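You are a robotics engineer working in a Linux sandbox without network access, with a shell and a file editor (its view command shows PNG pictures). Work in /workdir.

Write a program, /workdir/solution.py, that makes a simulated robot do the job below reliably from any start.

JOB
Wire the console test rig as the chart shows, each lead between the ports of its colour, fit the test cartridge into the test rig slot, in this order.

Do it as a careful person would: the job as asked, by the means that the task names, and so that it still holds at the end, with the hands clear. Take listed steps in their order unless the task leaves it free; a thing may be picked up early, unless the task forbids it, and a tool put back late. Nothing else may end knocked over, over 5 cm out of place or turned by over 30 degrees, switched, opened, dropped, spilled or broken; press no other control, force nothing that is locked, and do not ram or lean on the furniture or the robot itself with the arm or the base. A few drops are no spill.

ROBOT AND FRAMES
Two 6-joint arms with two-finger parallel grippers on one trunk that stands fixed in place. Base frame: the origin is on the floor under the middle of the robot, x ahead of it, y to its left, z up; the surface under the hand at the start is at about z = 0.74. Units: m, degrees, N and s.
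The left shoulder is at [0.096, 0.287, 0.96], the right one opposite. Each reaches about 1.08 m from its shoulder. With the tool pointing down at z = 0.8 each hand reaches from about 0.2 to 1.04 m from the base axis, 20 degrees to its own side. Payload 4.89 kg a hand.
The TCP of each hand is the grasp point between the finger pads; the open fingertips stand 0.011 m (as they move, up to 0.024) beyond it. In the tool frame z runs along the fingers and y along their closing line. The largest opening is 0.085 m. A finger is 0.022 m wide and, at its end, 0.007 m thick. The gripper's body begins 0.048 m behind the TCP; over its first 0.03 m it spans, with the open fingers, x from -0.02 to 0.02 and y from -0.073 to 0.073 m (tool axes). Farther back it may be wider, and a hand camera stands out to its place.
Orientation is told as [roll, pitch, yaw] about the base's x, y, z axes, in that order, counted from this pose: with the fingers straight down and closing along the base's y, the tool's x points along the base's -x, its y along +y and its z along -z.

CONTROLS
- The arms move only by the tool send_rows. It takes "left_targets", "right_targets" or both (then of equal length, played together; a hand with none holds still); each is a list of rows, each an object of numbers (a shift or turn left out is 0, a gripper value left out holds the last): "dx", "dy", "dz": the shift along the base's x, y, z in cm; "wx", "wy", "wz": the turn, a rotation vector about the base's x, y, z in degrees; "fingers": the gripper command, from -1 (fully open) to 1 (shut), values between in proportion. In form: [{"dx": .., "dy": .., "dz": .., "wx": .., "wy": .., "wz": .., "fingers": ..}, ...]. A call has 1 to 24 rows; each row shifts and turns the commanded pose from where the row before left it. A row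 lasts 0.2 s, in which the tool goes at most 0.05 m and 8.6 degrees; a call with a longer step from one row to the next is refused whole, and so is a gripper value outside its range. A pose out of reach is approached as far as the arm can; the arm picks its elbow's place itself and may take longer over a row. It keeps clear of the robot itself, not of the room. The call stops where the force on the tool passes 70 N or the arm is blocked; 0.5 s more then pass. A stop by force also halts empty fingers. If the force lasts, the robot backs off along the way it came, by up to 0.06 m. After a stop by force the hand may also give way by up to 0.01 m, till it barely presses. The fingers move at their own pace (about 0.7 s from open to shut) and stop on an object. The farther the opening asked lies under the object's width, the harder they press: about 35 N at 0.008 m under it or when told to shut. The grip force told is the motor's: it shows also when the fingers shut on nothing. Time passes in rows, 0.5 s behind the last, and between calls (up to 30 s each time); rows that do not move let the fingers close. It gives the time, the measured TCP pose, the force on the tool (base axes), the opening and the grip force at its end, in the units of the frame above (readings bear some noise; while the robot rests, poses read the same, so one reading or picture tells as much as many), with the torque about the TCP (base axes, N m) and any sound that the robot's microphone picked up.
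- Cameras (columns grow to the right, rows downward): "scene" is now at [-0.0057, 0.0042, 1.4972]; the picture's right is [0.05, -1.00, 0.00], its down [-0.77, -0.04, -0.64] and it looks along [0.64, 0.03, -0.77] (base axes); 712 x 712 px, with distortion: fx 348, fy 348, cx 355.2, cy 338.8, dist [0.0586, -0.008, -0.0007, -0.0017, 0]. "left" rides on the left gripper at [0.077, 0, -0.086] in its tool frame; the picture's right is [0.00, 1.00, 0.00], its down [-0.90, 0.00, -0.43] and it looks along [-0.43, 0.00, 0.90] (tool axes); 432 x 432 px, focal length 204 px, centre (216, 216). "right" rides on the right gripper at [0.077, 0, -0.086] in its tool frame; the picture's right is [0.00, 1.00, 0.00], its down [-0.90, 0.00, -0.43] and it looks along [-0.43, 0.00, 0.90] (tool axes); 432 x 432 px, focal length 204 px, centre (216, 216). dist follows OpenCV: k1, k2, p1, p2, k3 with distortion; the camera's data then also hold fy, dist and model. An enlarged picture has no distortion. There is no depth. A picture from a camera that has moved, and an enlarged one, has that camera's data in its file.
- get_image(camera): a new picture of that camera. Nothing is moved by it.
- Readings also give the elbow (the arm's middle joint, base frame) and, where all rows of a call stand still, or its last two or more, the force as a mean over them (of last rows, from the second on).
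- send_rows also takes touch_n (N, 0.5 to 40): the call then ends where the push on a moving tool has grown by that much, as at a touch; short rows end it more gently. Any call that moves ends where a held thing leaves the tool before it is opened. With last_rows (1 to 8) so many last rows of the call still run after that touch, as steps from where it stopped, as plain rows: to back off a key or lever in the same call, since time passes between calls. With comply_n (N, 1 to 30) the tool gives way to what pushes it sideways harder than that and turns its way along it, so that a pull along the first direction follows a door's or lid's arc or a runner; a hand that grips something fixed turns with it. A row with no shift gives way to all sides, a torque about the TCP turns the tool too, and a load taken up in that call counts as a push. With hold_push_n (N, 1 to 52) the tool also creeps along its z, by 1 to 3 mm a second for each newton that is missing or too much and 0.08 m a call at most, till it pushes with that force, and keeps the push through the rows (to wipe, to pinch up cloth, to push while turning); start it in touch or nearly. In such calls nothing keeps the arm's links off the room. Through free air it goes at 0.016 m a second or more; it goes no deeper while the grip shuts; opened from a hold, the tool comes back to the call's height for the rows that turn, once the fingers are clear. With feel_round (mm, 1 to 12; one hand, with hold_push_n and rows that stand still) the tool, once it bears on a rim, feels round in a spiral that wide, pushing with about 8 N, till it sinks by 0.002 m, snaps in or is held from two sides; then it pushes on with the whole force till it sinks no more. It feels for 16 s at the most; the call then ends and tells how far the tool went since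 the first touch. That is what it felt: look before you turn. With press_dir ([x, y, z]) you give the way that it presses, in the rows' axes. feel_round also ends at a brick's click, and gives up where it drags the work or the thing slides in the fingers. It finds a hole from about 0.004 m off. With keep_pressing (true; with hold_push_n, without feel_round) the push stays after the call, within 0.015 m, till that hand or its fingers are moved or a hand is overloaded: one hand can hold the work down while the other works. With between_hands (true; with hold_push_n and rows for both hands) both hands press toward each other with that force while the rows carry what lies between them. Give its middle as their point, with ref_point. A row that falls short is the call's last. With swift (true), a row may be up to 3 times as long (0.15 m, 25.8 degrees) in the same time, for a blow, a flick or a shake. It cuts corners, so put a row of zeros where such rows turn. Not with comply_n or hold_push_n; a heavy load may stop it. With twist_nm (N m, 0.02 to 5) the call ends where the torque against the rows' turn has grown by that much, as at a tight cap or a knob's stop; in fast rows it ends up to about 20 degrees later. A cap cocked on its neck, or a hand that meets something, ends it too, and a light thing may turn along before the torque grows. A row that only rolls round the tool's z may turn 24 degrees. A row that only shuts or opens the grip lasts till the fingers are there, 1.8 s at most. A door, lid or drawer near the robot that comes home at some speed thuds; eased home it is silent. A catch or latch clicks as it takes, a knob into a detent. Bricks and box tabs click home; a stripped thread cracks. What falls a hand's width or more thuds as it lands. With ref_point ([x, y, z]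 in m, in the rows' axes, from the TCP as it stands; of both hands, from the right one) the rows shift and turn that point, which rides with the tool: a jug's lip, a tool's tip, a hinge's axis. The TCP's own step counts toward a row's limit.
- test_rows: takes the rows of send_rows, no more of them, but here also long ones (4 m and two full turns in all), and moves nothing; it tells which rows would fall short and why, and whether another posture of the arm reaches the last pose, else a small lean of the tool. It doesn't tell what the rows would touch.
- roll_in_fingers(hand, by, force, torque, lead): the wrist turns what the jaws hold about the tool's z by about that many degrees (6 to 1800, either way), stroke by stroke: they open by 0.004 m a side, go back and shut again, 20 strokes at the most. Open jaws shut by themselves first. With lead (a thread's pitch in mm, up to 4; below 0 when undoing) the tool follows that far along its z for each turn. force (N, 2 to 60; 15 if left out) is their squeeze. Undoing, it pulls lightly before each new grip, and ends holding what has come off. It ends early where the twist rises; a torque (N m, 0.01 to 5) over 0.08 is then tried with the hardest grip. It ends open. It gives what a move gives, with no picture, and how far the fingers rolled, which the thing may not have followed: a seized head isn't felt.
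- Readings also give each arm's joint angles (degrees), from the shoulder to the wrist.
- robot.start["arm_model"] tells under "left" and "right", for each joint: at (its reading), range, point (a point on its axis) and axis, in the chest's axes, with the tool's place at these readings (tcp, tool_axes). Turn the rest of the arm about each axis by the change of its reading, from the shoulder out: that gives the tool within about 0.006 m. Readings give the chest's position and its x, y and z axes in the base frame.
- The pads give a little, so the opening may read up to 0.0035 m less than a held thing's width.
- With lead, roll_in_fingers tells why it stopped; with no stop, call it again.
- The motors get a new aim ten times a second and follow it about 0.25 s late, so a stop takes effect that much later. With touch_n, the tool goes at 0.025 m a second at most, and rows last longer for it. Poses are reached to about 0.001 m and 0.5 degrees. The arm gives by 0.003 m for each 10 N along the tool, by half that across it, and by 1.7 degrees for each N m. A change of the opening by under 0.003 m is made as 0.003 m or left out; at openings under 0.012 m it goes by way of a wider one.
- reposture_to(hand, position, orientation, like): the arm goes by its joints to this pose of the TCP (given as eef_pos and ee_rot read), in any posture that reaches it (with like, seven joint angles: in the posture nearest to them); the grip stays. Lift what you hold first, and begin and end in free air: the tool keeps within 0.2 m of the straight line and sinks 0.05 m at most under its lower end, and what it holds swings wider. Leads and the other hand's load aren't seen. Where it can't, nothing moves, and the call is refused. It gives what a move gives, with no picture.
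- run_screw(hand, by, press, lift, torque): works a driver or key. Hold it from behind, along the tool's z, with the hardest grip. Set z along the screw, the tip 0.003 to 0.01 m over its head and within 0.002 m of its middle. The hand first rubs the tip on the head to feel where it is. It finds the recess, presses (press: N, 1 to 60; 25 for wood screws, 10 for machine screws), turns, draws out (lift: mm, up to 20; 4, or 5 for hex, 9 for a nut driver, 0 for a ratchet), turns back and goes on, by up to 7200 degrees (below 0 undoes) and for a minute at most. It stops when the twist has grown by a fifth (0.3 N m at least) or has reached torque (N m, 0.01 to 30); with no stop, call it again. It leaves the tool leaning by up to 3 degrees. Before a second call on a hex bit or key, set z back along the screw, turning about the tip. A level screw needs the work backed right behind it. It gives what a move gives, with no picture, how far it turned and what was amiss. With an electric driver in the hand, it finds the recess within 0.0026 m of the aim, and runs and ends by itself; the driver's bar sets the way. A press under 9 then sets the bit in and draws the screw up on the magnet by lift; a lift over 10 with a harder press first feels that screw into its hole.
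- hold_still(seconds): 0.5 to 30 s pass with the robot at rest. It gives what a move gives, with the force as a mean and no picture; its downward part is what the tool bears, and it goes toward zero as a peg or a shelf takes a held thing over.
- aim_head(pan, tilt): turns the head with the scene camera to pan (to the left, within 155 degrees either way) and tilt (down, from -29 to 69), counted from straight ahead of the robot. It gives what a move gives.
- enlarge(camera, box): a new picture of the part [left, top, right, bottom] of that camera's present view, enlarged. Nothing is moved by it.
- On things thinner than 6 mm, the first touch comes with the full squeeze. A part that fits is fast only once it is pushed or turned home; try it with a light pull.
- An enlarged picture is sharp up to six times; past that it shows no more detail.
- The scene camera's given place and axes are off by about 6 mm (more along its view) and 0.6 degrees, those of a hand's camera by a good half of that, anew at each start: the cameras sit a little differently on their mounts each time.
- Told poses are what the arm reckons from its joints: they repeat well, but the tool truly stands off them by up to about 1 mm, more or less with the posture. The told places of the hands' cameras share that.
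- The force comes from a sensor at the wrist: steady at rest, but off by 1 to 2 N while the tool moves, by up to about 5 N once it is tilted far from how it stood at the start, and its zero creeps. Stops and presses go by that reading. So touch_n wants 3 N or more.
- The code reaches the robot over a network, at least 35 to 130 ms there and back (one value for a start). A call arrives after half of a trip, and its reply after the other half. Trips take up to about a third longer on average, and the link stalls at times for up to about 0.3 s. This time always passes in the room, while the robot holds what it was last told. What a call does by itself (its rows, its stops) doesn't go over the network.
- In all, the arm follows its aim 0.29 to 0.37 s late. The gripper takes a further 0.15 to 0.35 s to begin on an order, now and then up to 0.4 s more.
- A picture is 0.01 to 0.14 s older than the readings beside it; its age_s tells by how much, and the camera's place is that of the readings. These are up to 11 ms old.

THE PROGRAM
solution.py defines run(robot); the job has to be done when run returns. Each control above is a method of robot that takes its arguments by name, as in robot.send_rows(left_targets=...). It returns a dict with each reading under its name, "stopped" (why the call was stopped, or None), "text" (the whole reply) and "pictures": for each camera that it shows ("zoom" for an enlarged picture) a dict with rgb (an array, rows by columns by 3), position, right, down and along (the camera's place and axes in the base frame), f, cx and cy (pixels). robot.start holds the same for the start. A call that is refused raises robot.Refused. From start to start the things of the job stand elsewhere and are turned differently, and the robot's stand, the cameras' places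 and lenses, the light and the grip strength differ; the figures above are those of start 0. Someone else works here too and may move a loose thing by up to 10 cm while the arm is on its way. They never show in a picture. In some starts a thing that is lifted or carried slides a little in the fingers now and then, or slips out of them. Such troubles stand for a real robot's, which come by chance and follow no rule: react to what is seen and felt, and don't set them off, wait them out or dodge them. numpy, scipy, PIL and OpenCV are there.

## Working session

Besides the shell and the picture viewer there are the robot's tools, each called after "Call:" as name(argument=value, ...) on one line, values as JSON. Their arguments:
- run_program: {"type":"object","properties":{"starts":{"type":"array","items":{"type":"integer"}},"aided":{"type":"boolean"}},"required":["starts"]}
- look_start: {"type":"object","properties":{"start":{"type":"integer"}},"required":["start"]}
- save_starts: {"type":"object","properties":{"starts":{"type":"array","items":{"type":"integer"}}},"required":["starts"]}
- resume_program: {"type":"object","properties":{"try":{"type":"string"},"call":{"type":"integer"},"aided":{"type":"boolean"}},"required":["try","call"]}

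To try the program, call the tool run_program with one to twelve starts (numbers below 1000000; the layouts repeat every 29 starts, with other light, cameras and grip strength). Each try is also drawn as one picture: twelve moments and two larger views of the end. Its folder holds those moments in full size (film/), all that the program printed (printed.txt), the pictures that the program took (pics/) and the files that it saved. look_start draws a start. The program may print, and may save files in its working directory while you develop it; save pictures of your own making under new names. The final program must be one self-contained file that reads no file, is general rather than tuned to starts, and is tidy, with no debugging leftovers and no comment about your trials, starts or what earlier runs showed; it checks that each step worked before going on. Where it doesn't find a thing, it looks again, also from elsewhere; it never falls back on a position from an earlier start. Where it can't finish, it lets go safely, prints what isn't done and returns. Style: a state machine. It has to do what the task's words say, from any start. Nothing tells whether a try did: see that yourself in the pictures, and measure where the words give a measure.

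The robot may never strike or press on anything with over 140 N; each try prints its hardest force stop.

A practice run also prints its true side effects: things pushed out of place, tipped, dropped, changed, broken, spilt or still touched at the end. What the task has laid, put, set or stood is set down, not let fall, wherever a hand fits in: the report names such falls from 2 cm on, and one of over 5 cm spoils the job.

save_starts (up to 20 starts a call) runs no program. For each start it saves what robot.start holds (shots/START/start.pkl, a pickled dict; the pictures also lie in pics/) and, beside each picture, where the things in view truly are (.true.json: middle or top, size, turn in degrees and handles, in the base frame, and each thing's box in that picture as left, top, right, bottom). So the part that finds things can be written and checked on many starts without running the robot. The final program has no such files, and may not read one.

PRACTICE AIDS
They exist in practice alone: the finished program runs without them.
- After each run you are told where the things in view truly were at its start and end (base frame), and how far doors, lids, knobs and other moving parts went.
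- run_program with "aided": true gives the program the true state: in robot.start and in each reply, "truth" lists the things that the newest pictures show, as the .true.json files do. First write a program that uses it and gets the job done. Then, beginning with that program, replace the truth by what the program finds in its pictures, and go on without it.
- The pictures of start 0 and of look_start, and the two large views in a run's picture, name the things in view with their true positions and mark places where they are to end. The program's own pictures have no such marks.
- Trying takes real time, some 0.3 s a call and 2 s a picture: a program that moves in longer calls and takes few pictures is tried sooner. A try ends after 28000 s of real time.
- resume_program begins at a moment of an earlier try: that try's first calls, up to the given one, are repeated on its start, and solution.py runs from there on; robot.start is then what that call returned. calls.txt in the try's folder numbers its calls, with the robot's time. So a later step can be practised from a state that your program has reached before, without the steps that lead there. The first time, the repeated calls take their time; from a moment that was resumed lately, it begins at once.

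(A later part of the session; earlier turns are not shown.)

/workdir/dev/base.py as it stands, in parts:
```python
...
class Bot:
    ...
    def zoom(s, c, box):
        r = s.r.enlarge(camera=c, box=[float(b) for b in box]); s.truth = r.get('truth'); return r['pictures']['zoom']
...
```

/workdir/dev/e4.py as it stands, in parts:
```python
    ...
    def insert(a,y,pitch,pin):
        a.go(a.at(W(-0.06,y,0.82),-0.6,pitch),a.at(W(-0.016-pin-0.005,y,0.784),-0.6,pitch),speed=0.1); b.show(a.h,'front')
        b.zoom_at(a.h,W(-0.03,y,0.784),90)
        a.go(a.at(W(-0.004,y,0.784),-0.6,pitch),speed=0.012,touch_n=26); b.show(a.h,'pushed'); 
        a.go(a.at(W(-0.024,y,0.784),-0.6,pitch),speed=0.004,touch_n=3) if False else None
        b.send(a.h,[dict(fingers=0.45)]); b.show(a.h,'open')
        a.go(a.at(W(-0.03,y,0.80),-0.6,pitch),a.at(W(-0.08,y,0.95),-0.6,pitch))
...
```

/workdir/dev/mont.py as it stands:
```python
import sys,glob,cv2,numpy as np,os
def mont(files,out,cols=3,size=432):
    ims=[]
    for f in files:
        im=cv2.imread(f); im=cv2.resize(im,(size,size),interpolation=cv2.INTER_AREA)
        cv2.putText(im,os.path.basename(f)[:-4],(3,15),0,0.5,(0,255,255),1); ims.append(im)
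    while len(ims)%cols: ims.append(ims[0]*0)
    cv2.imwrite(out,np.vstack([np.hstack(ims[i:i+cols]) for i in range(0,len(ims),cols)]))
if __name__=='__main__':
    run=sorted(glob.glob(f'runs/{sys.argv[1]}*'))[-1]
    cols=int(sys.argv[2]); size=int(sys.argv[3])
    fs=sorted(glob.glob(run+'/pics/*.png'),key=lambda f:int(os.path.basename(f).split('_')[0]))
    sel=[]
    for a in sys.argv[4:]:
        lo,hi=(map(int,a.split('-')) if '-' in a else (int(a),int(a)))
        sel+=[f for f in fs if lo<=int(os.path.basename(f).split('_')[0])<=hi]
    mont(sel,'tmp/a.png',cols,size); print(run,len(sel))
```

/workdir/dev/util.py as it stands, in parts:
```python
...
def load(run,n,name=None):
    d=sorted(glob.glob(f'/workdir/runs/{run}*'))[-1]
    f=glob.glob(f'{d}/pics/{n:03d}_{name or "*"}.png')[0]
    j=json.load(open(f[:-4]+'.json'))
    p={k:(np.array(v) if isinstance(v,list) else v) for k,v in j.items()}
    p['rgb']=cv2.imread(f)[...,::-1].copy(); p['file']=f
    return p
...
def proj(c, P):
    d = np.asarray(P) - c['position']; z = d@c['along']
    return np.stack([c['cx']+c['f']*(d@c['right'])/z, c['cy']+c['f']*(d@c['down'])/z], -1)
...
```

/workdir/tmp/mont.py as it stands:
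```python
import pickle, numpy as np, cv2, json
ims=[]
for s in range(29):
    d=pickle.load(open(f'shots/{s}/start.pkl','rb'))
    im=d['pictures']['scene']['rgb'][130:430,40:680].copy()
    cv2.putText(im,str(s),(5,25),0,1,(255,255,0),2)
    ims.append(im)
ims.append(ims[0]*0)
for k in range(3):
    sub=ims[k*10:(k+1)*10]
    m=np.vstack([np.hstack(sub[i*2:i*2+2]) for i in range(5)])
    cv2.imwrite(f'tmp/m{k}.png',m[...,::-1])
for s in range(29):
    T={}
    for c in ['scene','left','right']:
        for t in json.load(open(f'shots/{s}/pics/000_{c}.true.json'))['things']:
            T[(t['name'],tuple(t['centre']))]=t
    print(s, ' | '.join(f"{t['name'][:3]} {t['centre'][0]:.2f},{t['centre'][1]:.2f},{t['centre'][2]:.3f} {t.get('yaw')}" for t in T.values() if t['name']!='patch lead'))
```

View /workdir/tmp/a.png

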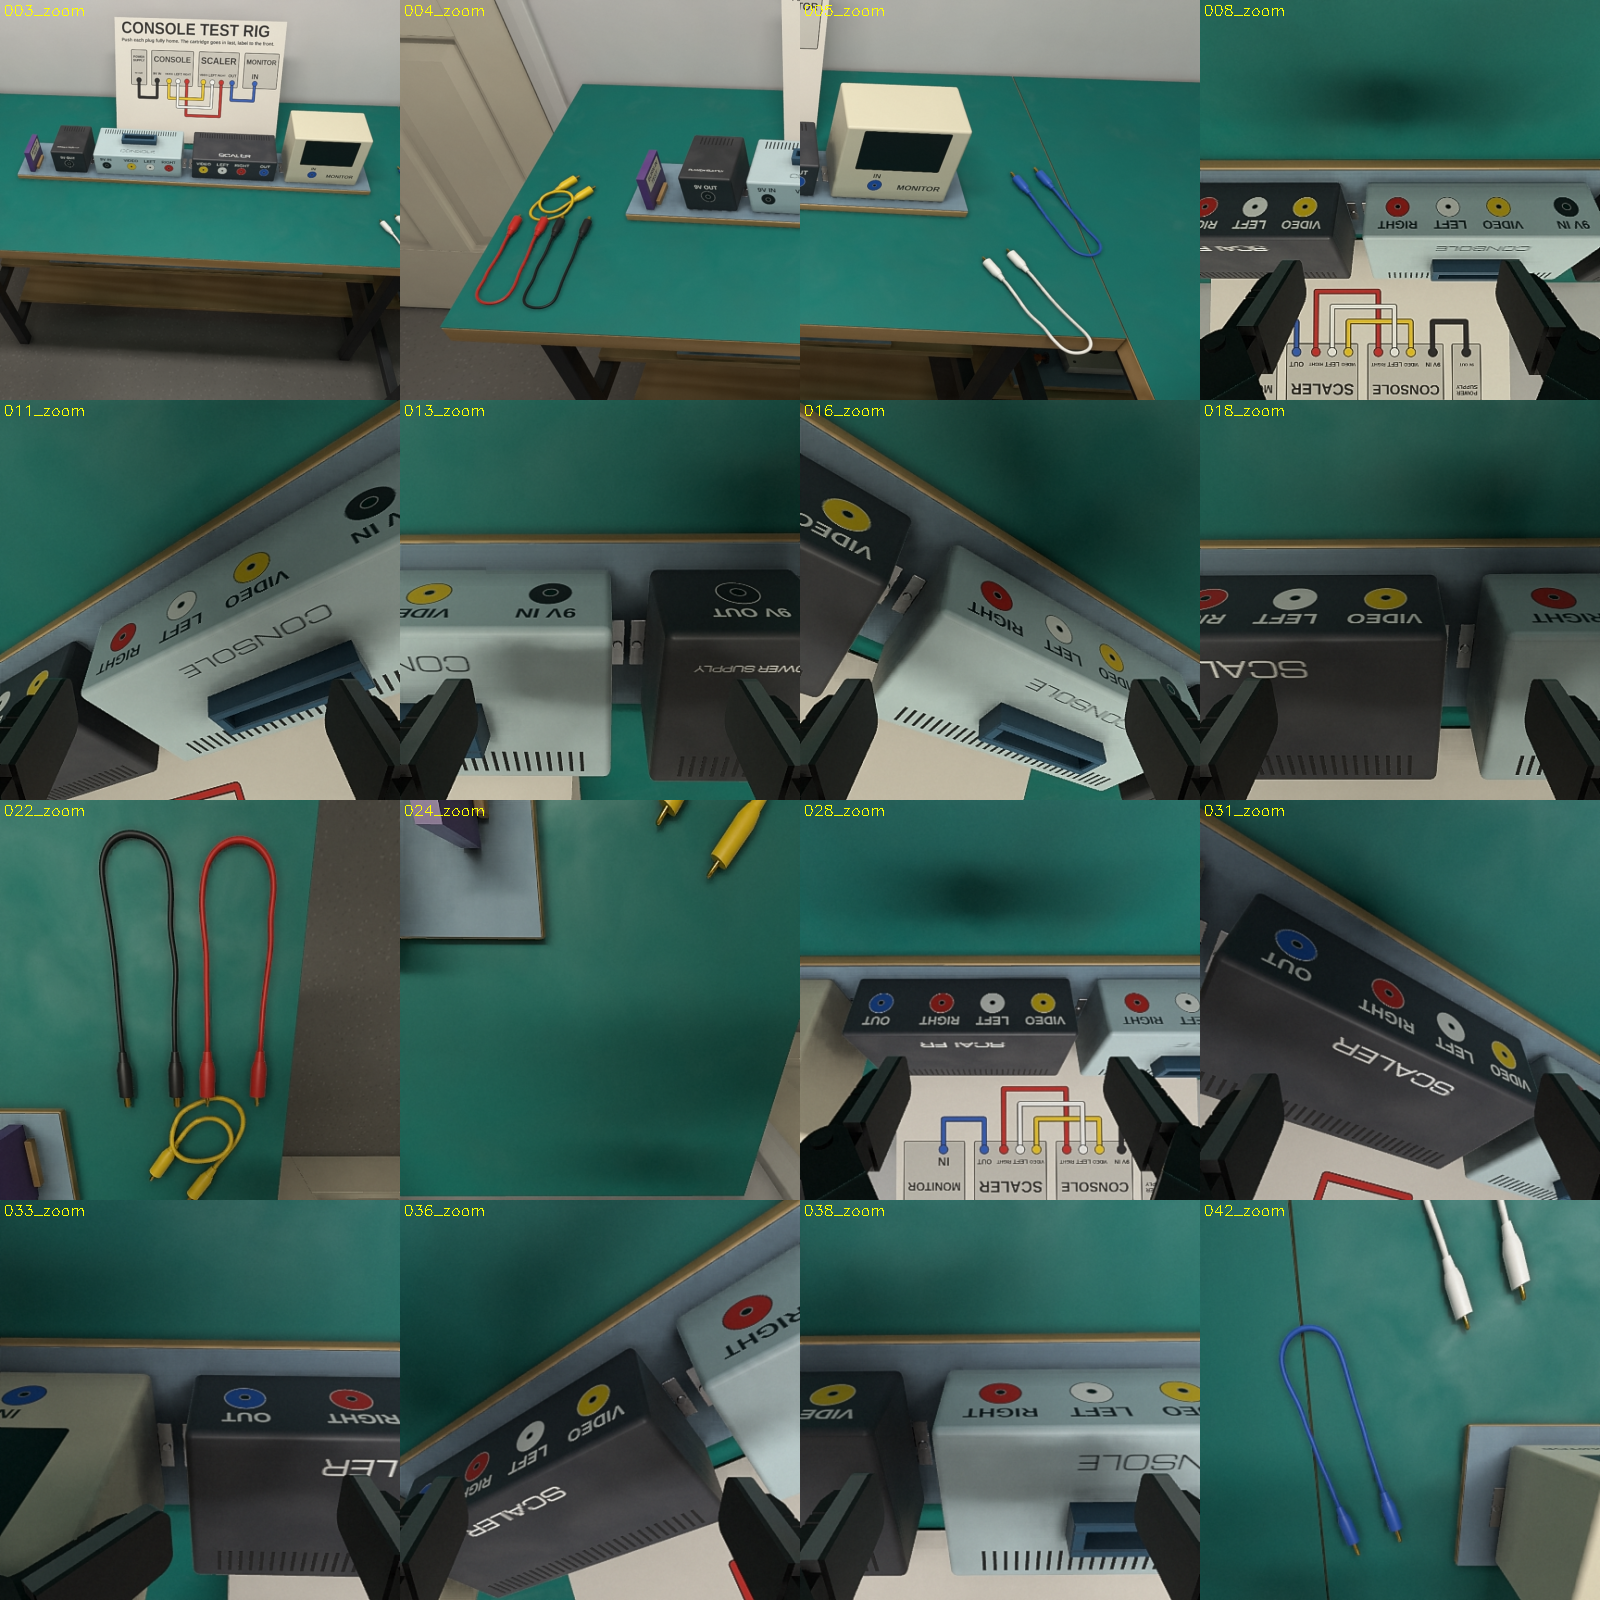

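```bash
cd /workdir && python3 -c "
import cv2,glob,numpy as np
ims=[]
for s in (0,24):
  fs=sorted(glob.glob(f'runs/010_start{s}/film/*.png'))
  for i in (1,6,11):
    f=fs[i]; im=cv2.imread(f)
    c=cv2.resize(im[120:200,200:320],(480,320),interpolation=cv2.INTER_CUBIC); cv2.putText(c,f.split('/')[-1],(3,15),0,0.5,(0,255,255),1); ims.append(c)
cv2.imwrite('tmp/b.png',np.vstack([np.hstack(ims[i:i+3]) for i in range(0,len(ims),3)]))
"
```

```text
(no output)
```

View /workdir/tmp/b.png

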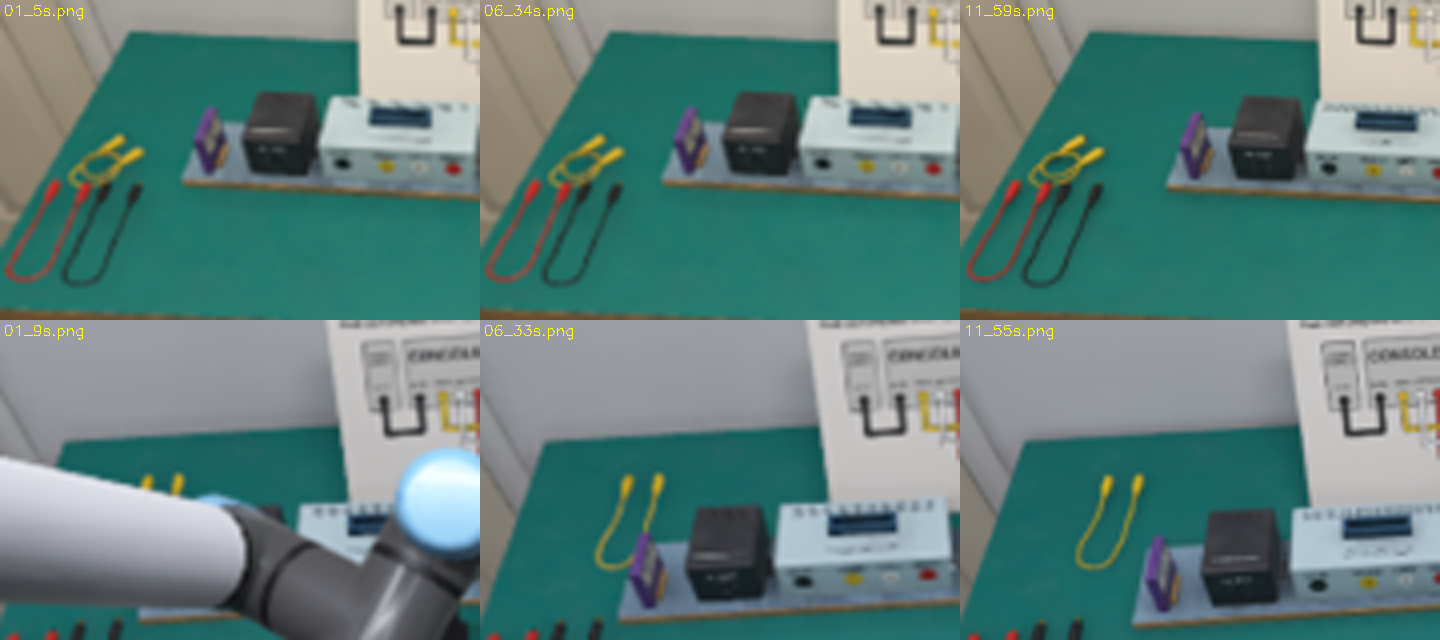

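```bash
cd /workdir
cat dev/base.py dev/base2.py dev/e4.py; ls runs/008_start0/pics/*.png | wc -l; python3 dev/mont.py 008 5 320 1-60
```

```text
import numpy as np, json, pickle, cv2
from scipy.spatial.transform import Rotation as Rot
DOWN = np.diag([-1.0, 1.0, -1.0])
def rot(yaw=0, pitch=0, roll=0):
    """pitch>0: fingers lean forward"""
    return Rot.from_euler('xyz', [roll, -pitch, yaw], degrees=True).as_matrix() @ DOWN
class Bot:
    def __init__(s, robot):
        s.r = robot; s.last = robot.start
    def upd(s, r):
        if 'left_eef_pos' in r: s.last = r
        return r
    def pose(s, h):
        return np.array(s.last[h+'_eef_pos']), Rot.from_euler('xyz', s.last[h+'_ee_rot'], degrees=True).as_matrix() @ DOWN
    def rows(s, h, p, R=None, step=0.04, astep=8, fingers=None):
        p0, R0 = s.pose(h)
        d = np.array(p) - p0
        w = np.zeros(3) if R is None else Rot.from_matrix(R @ R0.T).as_rotvec(degrees=True)
        n = int(max(1, np.ceil(np.linalg.norm(d)/step), np.ceil(np.linalg.norm(w)/astep)))
        row = dict(zip(['dx','dy','dz','wx','wy','wz'], map(float, np.r_[d*100, w]/n)))
        if fingers is not None: row['fingers'] = fingers
        return [dict(row) for _ in range(n)]
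    def send(s, h, rows, **kw):
        for i in range(0, len(rows), 24):
            r = s.upd(s.r.send_rows(**{h+'_targets': rows[i:i+24]}, **kw))
            if r['stopped']:
                print('STOP', r['stopped']); break
        return r
    def move(s, h, p, R=None, step=0.04, fingers=None, **kw):
        return s.send(h, s.rows(h, p, R, step, fingers=fingers), **kw)
    def grip(s, h, width):
        return s.send(h, [dict(fingers=float(np.clip(1-2*width/0.085,-1,1)))])
    def show(s, h, tag=''):
        l = s.last
        print(tag, l['time_s'], l[h+'_eef_pos'], l[h+'_ee_rot'], 'F', l[h+'_force'], 'T', l[h+'_ft_torque'], 'w', l[h+'_gripper_width'], l[h+'_grip_force'], l.get('sound',''))
    def pic(s, c):
        r = s.r.get_image(camera=c); s.truth = r.get('truth'); return r['pictures'][c]
    def zoom(s, c, box):
        r = s.r.enlarge(camera=c, box=[float(b) for b in box]); s.truth = r.get('truth'); return r['pictures']['zoom']
    def cam(s, h):
        p, R = s.pose(h)
        return dict(position=p+R@[0.0762,0,-0.0864], right=R@[0,1,0], down=R@[-0.9028,0,-0.43], along=R@[-0.43,0,0.9028], f=203.9, cx=216, cy=216)
    def zoom_at(s, c, P, size):
        cam = s.r.start['pictures']['scene'] if c=='scene' else s.cam(c)
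        u = proj(cam, P); W = 712 if c=='scene' else 432
        u = np.clip(u, size/2, W-size/2)
        return s.zoom(c, [u[0]-size/2, u[1]-size/2, u[0]+size/2, u[1]+size/2])
def proj(c, P):
    d = np.asarray(P) - c['position']; z = d@c['along']
    return np.stack([c['cx']+c['f']*(d@c['right'])/z, c['cy']+c['f']*(d@c['down'])/z], -1)
class Arm:
    def __init__(s, b, h):
        s.b=b; s.h=h; s.p,s.R=b.pose(h)
    def go(s, *way, speed=0.2, fingers=None, **kw):
        rows=[]; p0,R0=s.p,s.R; start=p0
        for p,R in way:
            d=np.array(p)-p0; w=Rot.from_matrix(R@R0.T).as_rotvec(degrees=True)
            n=int(max(1,np.ceil(np.linalg.norm(d)/(speed*0.2)),np.ceil(np.linalg.norm(w)/8)))
            row=dict(zip(['dx','dy','dz','wx','wy','wz'],map(float,np.r_[d*100,w]/n)))
            if fingers is not None: row['fingers']=fingers
            rows+=[row]*n; p0,R0=np.array(p),R
        r=s.b.send(s.h,rows,**kw)
        if r['stopped']:
            m,_=s.b.pose(s.h); d=p0-start; s.p=start+d*np.clip((m-start)@d/(d@d),0,1); s.R=R0
        else: s.p,s.R=p0,R0
        if 'heard' in r['text']: print('   ',r['text'][r['text'].index('heard'):][:60])
        return r
    def at(s,G,yaw,pitch=10):
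        R=rot(yaw,pitch); return np.array(G)-R@[0,0,0.0195+0.0001*(pitch-10)],R
PY=dict(black=(.2066,.2985),yellow=(-.0267,.1466),white=(.1016,-.0717),red=(-.1168,.0564),blue=(-.1707,-.2839))
def W(x,y,z): return np.array([0.7828,0.0247,0])+Rot.from_euler('z',-0.6,degrees=True).apply([x,y,z])
def run(robot):
    b=Bot(robot); A=dict(left=Arm(b,'left'),right=Arm(b,'right'))
    A['right'].go(([0.5,-0.5,1.1],rot())); A['left'].go(([0.5,0.55,1.1],rot()))
    def plugs(): return [t for t in b.truth if 'plug' in t['name']]
    def pick(a,t,pitch,pin):
        yaw=(t['yaw']+90+180)%360-180; d=np.array([np.cos(np.radians(yaw)),np.sin(np.radians(yaw)),0])
        G=np.array(t['centre'])+d*((0.036+pin)/2-pin-0.016); G[2]=0.746
        a.go(a.at(G+[0,0,0.1],yaw,pitch),a.at(G+[0,0,0.03],yaw,pitch),fingers=0.45); a.go(a.at(G,yaw,pitch),speed=0.06)
        b.send(a.h,[dict(fingers=1)]); b.show(a.h,'grip'); return G,yaw
    def insert(a,y,pitch,pin):
        a.go(a.at(W(-0.06,y,0.82),-0.6,pitch),a.at(W(-0.016-pin-0.005,y,0.784),-0.6,pitch),speed=0.1); b.show(a.h,'front')
        b.zoom_at(a.h,W(-0.03,y,0.784),90)
        a.go(a.at(W(-0.004,y,0.784),-0.6,pitch),speed=0.012,touch_n=26); b.show(a.h,'pushed'); 
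        a.go(a.at(W(-0.024,y,0.784),-0.6,pitch),speed=0.004,touch_n=3) if False else None
        b.send(a.h,[dict(fingers=0.45)]); b.show(a.h,'open')
        a.go(a.at(W(-0.03,y,0.80),-0.6,pitch),a.at(W(-0.08,y,0.95),-0.6,pitch))
    for col,h,near,pitch,pin in (('white','right',(0.659,-0.417),10,.009),('red','left',(0.748,0.58),10,.009),('yellow','left',(0.824,0.539),10,.009),('black','left',(0.749,0.512),10,.010),('blue','right',(0.84,-0.502),15,.014)):
        a=A[h]; s=1 if h=='left' else -1
        b.zoom_at('scene',[0.7,0.4*s,0.74],240)
        t=min(plugs(),key=lambda t:np.hypot(*(np.array(t['centre'][:2])-near))); print(col,t)
        G,yaw=pick(a,t,pitch,pin)
        y1,y2=PY[col]
        a.go(a.at(G+[0,0,0.38],yaw,pitch),speed=0.15)
        b.zoom_at('scene',G+[-0.05,0,0.2],240)
        a.go(a.at(W(-0.08,y1+s*0.23,1.126),0,pitch),speed=0.15)
        b.zoom_at('scene',W(-0.13,y1+s*0.23,0.9),240); print([ (t['centre'],t['yaw'],t['tilt']) for t in plugs()])
        a.go(a.at(W(-0.08,y1+s*0.19,1.03),0,pitch),a.at(W(-0.08,y1+s*0.1,0.92),0,pitch),a.at(W(-0.08,y1,0.85),0,pitch),speed=0.1)
        insert(a,y1,pitch,pin)
        a.go(([0.5,0.55*s,1.1],rot()))
        b.zoom_at('scene',W(-0.1,y1+s*0.12,0.74),160)
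        c=[t for t in plugs() if t['centre'][2]<0.765 or t['centre'][0]<0.75]
        print([(t['centre'],t['yaw'],t['tilt']) for t in c])
        t=min(c,key=lambda t:np.linalg.norm(t['centre']-W(-0.12,y1+s*0.2,0.746)))
        G,yaw=pick(a,t,pitch,pin)
        a.go(a.at(G+[0,0,0.08],yaw,pitch),speed=0.15)
        insert(a,y2,pitch,pin)
        a.go(([0.5,0.55*s,1.1],rot()))
    b.zoom_at('scene',W(-0.1,0,0.74),260)
    for t in b.truth: print(t)
34
runs/008_start0 11
```

View /workdir/tmp/a.png

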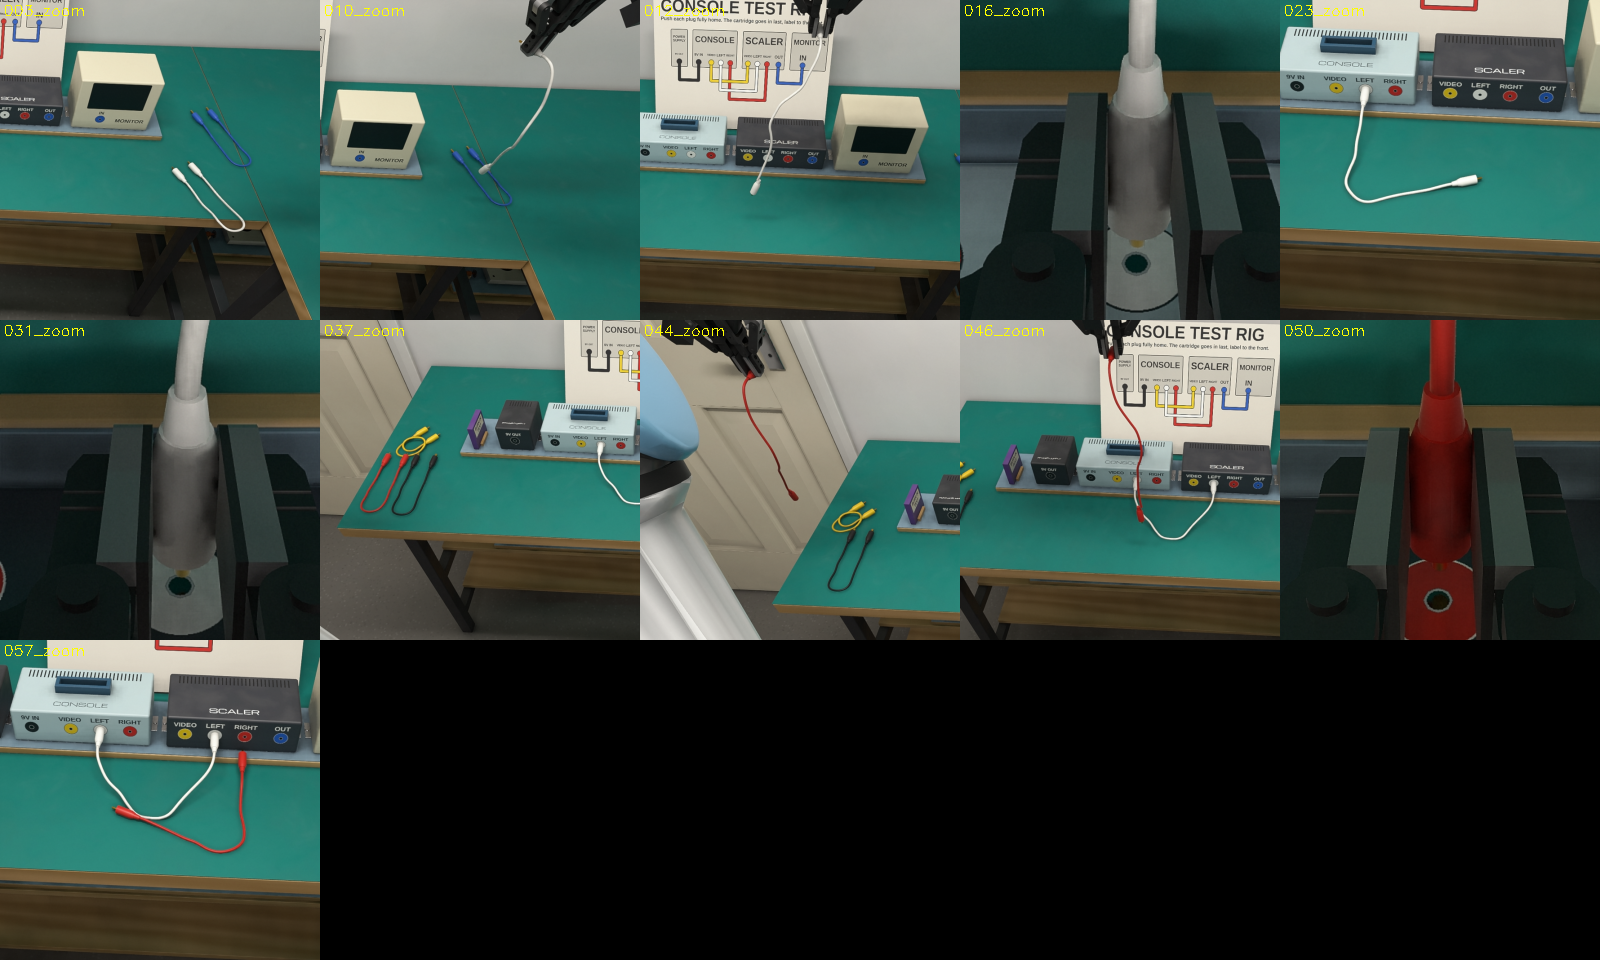

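```bash
cd /workdir && python3 -c "
import glob,sys,os
sys.path.insert(0,'dev')
from mont import mont
fs=[]
for s in (3,4,8,9,11,13,17,21,24,26,28):
    g=sorted(glob.glob(f'runs/010_start{s}/pics/*zoom.png'))
    fs+=[g[8],g[-1]]
mont(fs[:20],'tmp/a.png',5,330)
"
```

```text
(no output)
```

View /workdir/tmp/a.png

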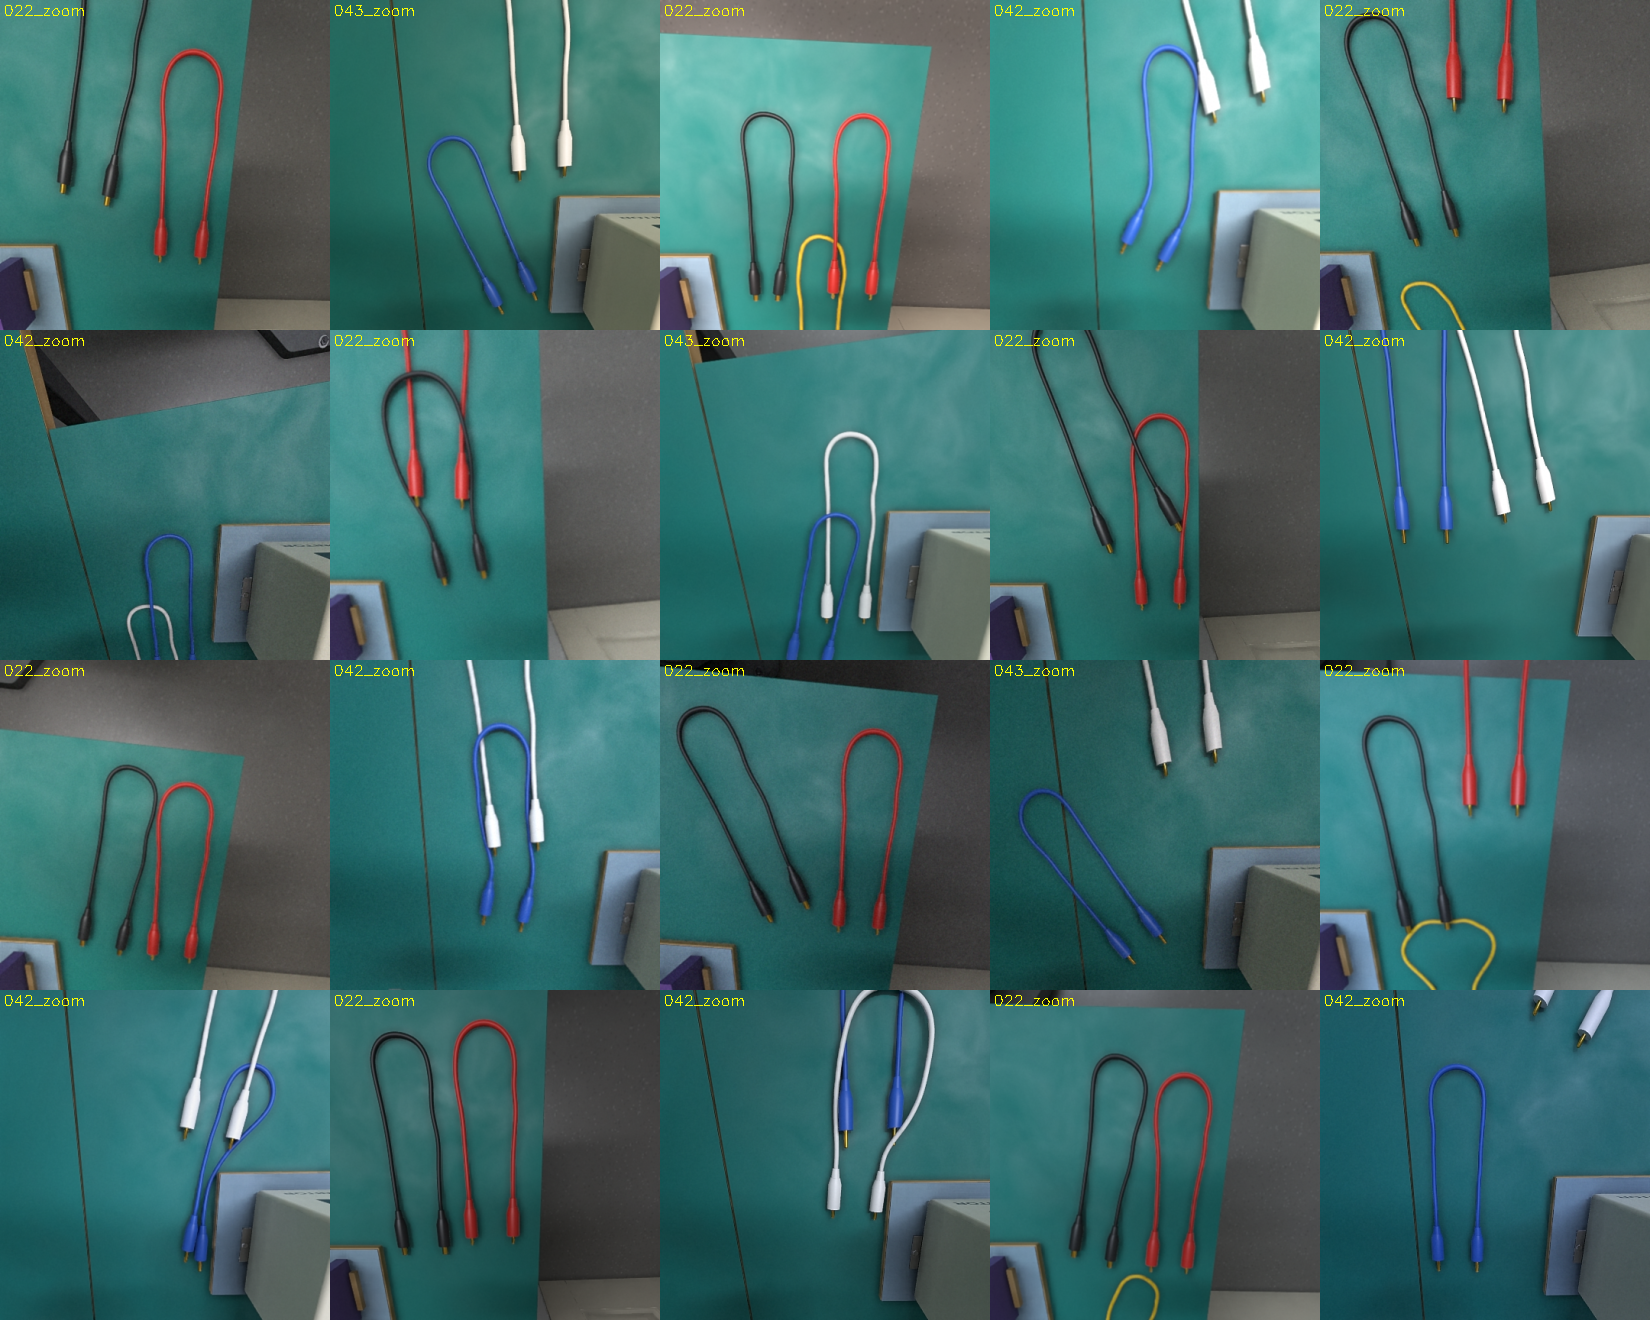

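```bash
cd /workdir && ls shots/3 shots/3/pics && python3 -c "
import json
t=json.load(open('shots/3/pics/000_scene.true.json')); print(type(t)); print(json.dumps(t)[:1500])
" ; python3 -c "import matplotlib; print(matplotlib.__version__)"; cat runs/010_start3/pics/022_zoom.json
```

```text
shots/3:
pics
start.pkl

shots/3/pics:
000_left.json
000_left.png
000_left.true.json
000_right.json
000_right.png
000_right.true.json
000_scene.json
000_scene.png
000_scene.true.json
<class 'dict'>
{"time_s": 0.0, "things": [{"name": "patch lead", "centre": [0.438, 0.438, 0.743], "corners": [[0.377, 0.436, 0.742], [0.503, 0.401, 0.746], [0.513, 0.441, 0.746], [0.387, 0.468, 0.742]], "top_z": 0.746, "box": [169, 355, 207, 400]}, {"name": "power plug", "centre": [0.534, 0.436, 0.746], "size": [0.012, 0.012, 0.046], "yaw": -104.0, "tilt": 90, "foot_top_z": [0.74, 0.752], "box": [191, 343, 202, 357]}, {"name": "power plug", "centre": [0.524, 0.395, 0.746], "size": [0.012, 0.012, 0.046], "yaw": -104.0, "tilt": 90, "foot_top_z": [0.74, 0.752], "box": [206, 345, 214, 358]}, {"name": "patch lead", "centre": [0.497, 0.507, 0.743], "corners": [[0.445, 0.526, 0.742], [0.443, 0.491, 0.742], [0.567, 0.484, 0.746], [0.569, 0.526, 0.746]], "top_z": 0.746, "box": [153, 341, 183, 381]}, {"name": "phono plug", "centre": [0.59, 0.526, 0.746], "size": [0.012, 0.012, 0.045], "yaw": -92.0, "tilt": 90, "foot_top_z": [0.74, 0.752], "box": [167, 330, 175, 342]}, {"name": "phono plug", "centre": [0.589, 0.484, 0.746], "size": [0.012, 0.012, 0.045], "yaw": -92.0, "tilt": 90, "foot_top_z": [0.74, 0.752], "box": [181, 330, 189, 342]}, {"name": "patch lead", "centre": [0.742, 0.358, 0.746], "corners": [[0.721, 0.407, 0.743], [0.76, 0.294, 0.745], [0.779, 0.293, 0.746], [0.743, 0.417, 0.75]], "top_z": 0.753, "box":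 [217, 292, 248, 306]}, {"name": "phono plug", "centre": [0.793, 0.338, 0.746], "size": [0.012, 0.012, 0.045], "yaw": -79.0, "tilt": 90, "foot_top_z": [0.74, 0.752], "box": [242, 284, 246, 
{"position": [0.5166, 0.4882, 1.0309], "right": [-0.0235, 0.9997, -0.0045], "down": [0.9028, 0.0231, 0.4293], "along": [0.4293, 0.0061, -0.9031], "f": 366.9, "cx": 215.8, "cy": 388.8, "age_s": 0.047}Traceback (most recent call last):
  File "<string>", line 1, in <module>
    import matplotlib; print(matplotlib.__version__)
    ^^^^^^^^^^^^^^^^^
ModuleNotFoundError: No module named 'matplotlib'
```

```bash
cd /workdir && df -h . | tail -1 && cat > dev/colstat.py <<'E'
import sys,glob,json,pickle,numpy as np,cv2
sys.path.insert(0,'dev'); from util import *
cols=['black','red','yellow','white','blue']; draw=dict(black=(0,0,0),red=(0,0,255),yellow=(0,200,255),white=(255,0,255),blue=(255,0,0),bench=(0,160,0),gold=(0,100,160))
S={k:[] for k in draw}
import solution as P
for s in (0,3,4,8,9,11,13,17,21,24,26,28):
    T=[t for t in json.load(open(f'shots/{s}/pics/000_scene.true.json'))['things'] if 'plug' in t['name']]
    g=sorted(glob.glob(f'runs/010_start{s}/pics/*zoom.png'))
    for f in (g[8],g[9],g[-1]):
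        c=load(f'010_start{s}/'[:-1] if 0 else f'010_start{s}',int(f.split('/')[-1][:3])) if 0 else None
        j=json.load(open(f[:-4]+'.json')); c={k:(np.array(v) if isinstance(v,list) else v) for k,v in j.items()}; c['rgb']=cv2.imread(f)[...,::-1].copy()
        im=cv2.GaussianBlur(c['rgb'].astype(np.float32),(0,0),0.8)
        a=(im[...,1]-im[...,0])/(im.sum(2)+10); b=(im[...,2]-im[...,1])/(im.sum(2)+10)
        bench=(a>0.12)&(abs(b)<0.1)
        bb=cv2.erode(bench.astype(np.uint8),np.ones((3,3)))>0
        px=im[bb]; G=np.median(px[:,1]); S['bench']+=[np.r_[p,G] for p in px[::400]]
        if len(T)!=10: continue
        dt=cv2.distanceTransform((~bench).astype(np.uint8),cv2.DIST_L2,5)
        for i,t in enumerate(T):
            u=proj(c,t['centre']).round().astype(int)
            if not((u>20)&(u<410)).all(): continue
            w=dt[u[1]-9:u[1]+10,u[0]-9:u[0]+10]; m=w>max(2.5,0.35*w.max())
            if w.max()>12: continue
            S[cols[i//2]]+=[np.r_[p,G] for p in im[u[1]-9:u[1]+10,u[0]-9:u[0]+10][m][::3]]
out=np.full((700,1400,3),235,np.uint8)
for k,v in S.items():
    if not v: continue
    v=np.array(v); s=v[:,:3].sum(1)+10; a=(v[:,1]-v[:,0])/s; b=(v[:,2]-v[:,1])/s; l=v[:,0]/v[:,3]
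    print(k,len(v),'a',np.percentile(a,[1,10,50,90,99]).round(2),'b',np.percentile(b,[1,10,50,90,99]).round(2),'R/G',np.percentile(l,[1,10,50,90,99]).round(2),'G/G',np.percentile(v[:,1]/v[:,3],[1,10,50,90,99]).round(2))
    for x,y,z in zip(a,b,v[:,1]/v[:,3]):
        cv2.circle(out,(int(350+x*600),int(350-y*600)),1,draw[k],-1); cv2.circle(out,(int(1050+x*600),int(690-z*220)),1,draw[k],-1)
for g in np.arange(-.5,.51,.1):
    cv2.putText(out,f'{g:.1f}',(int(340+g*600),695),0,.35,0); cv2.putText(out,f'{g:.1f}',(0,int(353-g*600)),0,.35,0); cv2.putText(out,f'{g:.1f}',(int(1040+g*600),695),0,.35,0)
cv2.imwrite('tmp/a.png',out)
E
PYTHONPATH=. python3 dev/colstat.py
```

```text
/dev/vda        252G  1.7G   80G   2% /Traceback (most recent call last):
  File "/workdir/dev/colstat.py", line 1, in <module>
    import sys,glob,json,pickle,numpy as np,cv2
ModuleNotFoundError: No module named 'cv2'
```

View /workdir/tmp/a.png

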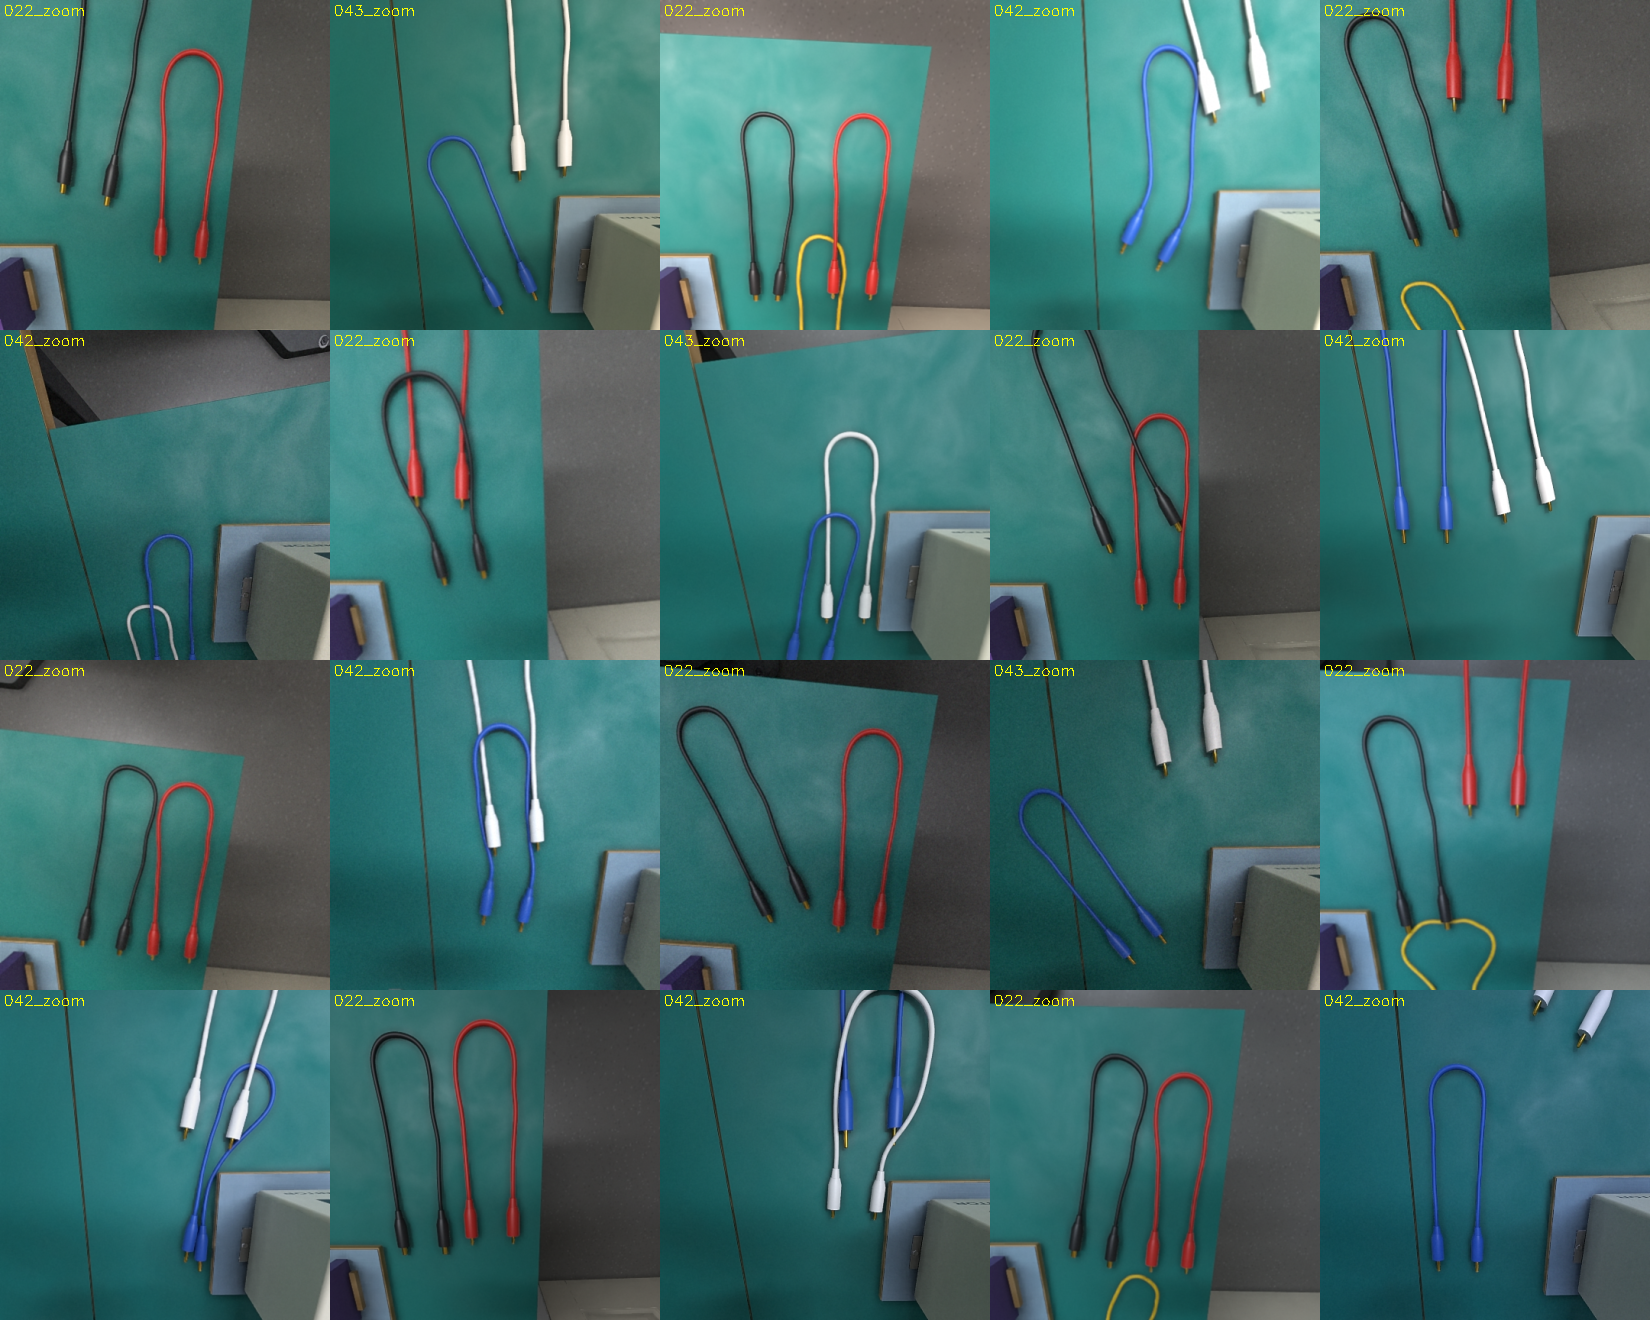

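```bash
cd /workdir && sed -i '/import solution/d' dev/colstat.py && python3 dev/colstat.py
```

```text
black 1407 a [-0.03 -0.01  0.01  0.02  0.04] b [-0.03 -0.02  0.01  0.03  0.04] R/G [0.2  0.25 0.41 0.65 0.88] G/G [0.22 0.26 0.42 0.66 0.89]
red 1405 a [-0.52 -0.49 -0.43 -0.33 -0.21] b [-0.04 -0.03 -0.01  0.    0.02] R/G [0.96 1.11 1.33 1.51 1.7 ] G/G [0.26 0.29 0.38 0.58 0.91]
yellow 1670 a [-0.09 -0.08 -0.06 -0.03  0.  ] b [-0.35 -0.34 -0.31 -0.23 -0.15] R/G [1.24 1.55 1.81 2.07 2.18] G/G [1.09 1.33 1.57 1.8  1.92]
white 996 a [-0.01 -0.01  0.01  0.02  0.02] b [-0.02 -0.02  0.    0.01  0.04] R/G [1.4  1.65 2.03 2.28 2.4 ] G/G [1.47 1.7  2.08 2.29 2.44]
blue 1099 a [0.06 0.09 0.12 0.13 0.15] b [0.19 0.22 0.26 0.31 0.35] R/G [0.27 0.31 0.4  0.6  0.83] G/G [0.53 0.61 0.73 0.9  1.09]
bench 11762 a [0.15 0.18 0.24 0.29 0.32] b [-0.06 -0.03 -0.01  0.01  0.05] R/G [0.17 0.23 0.41 0.6  0.76] G/G [0.57 0.76 1.   1.15 1.28]
```

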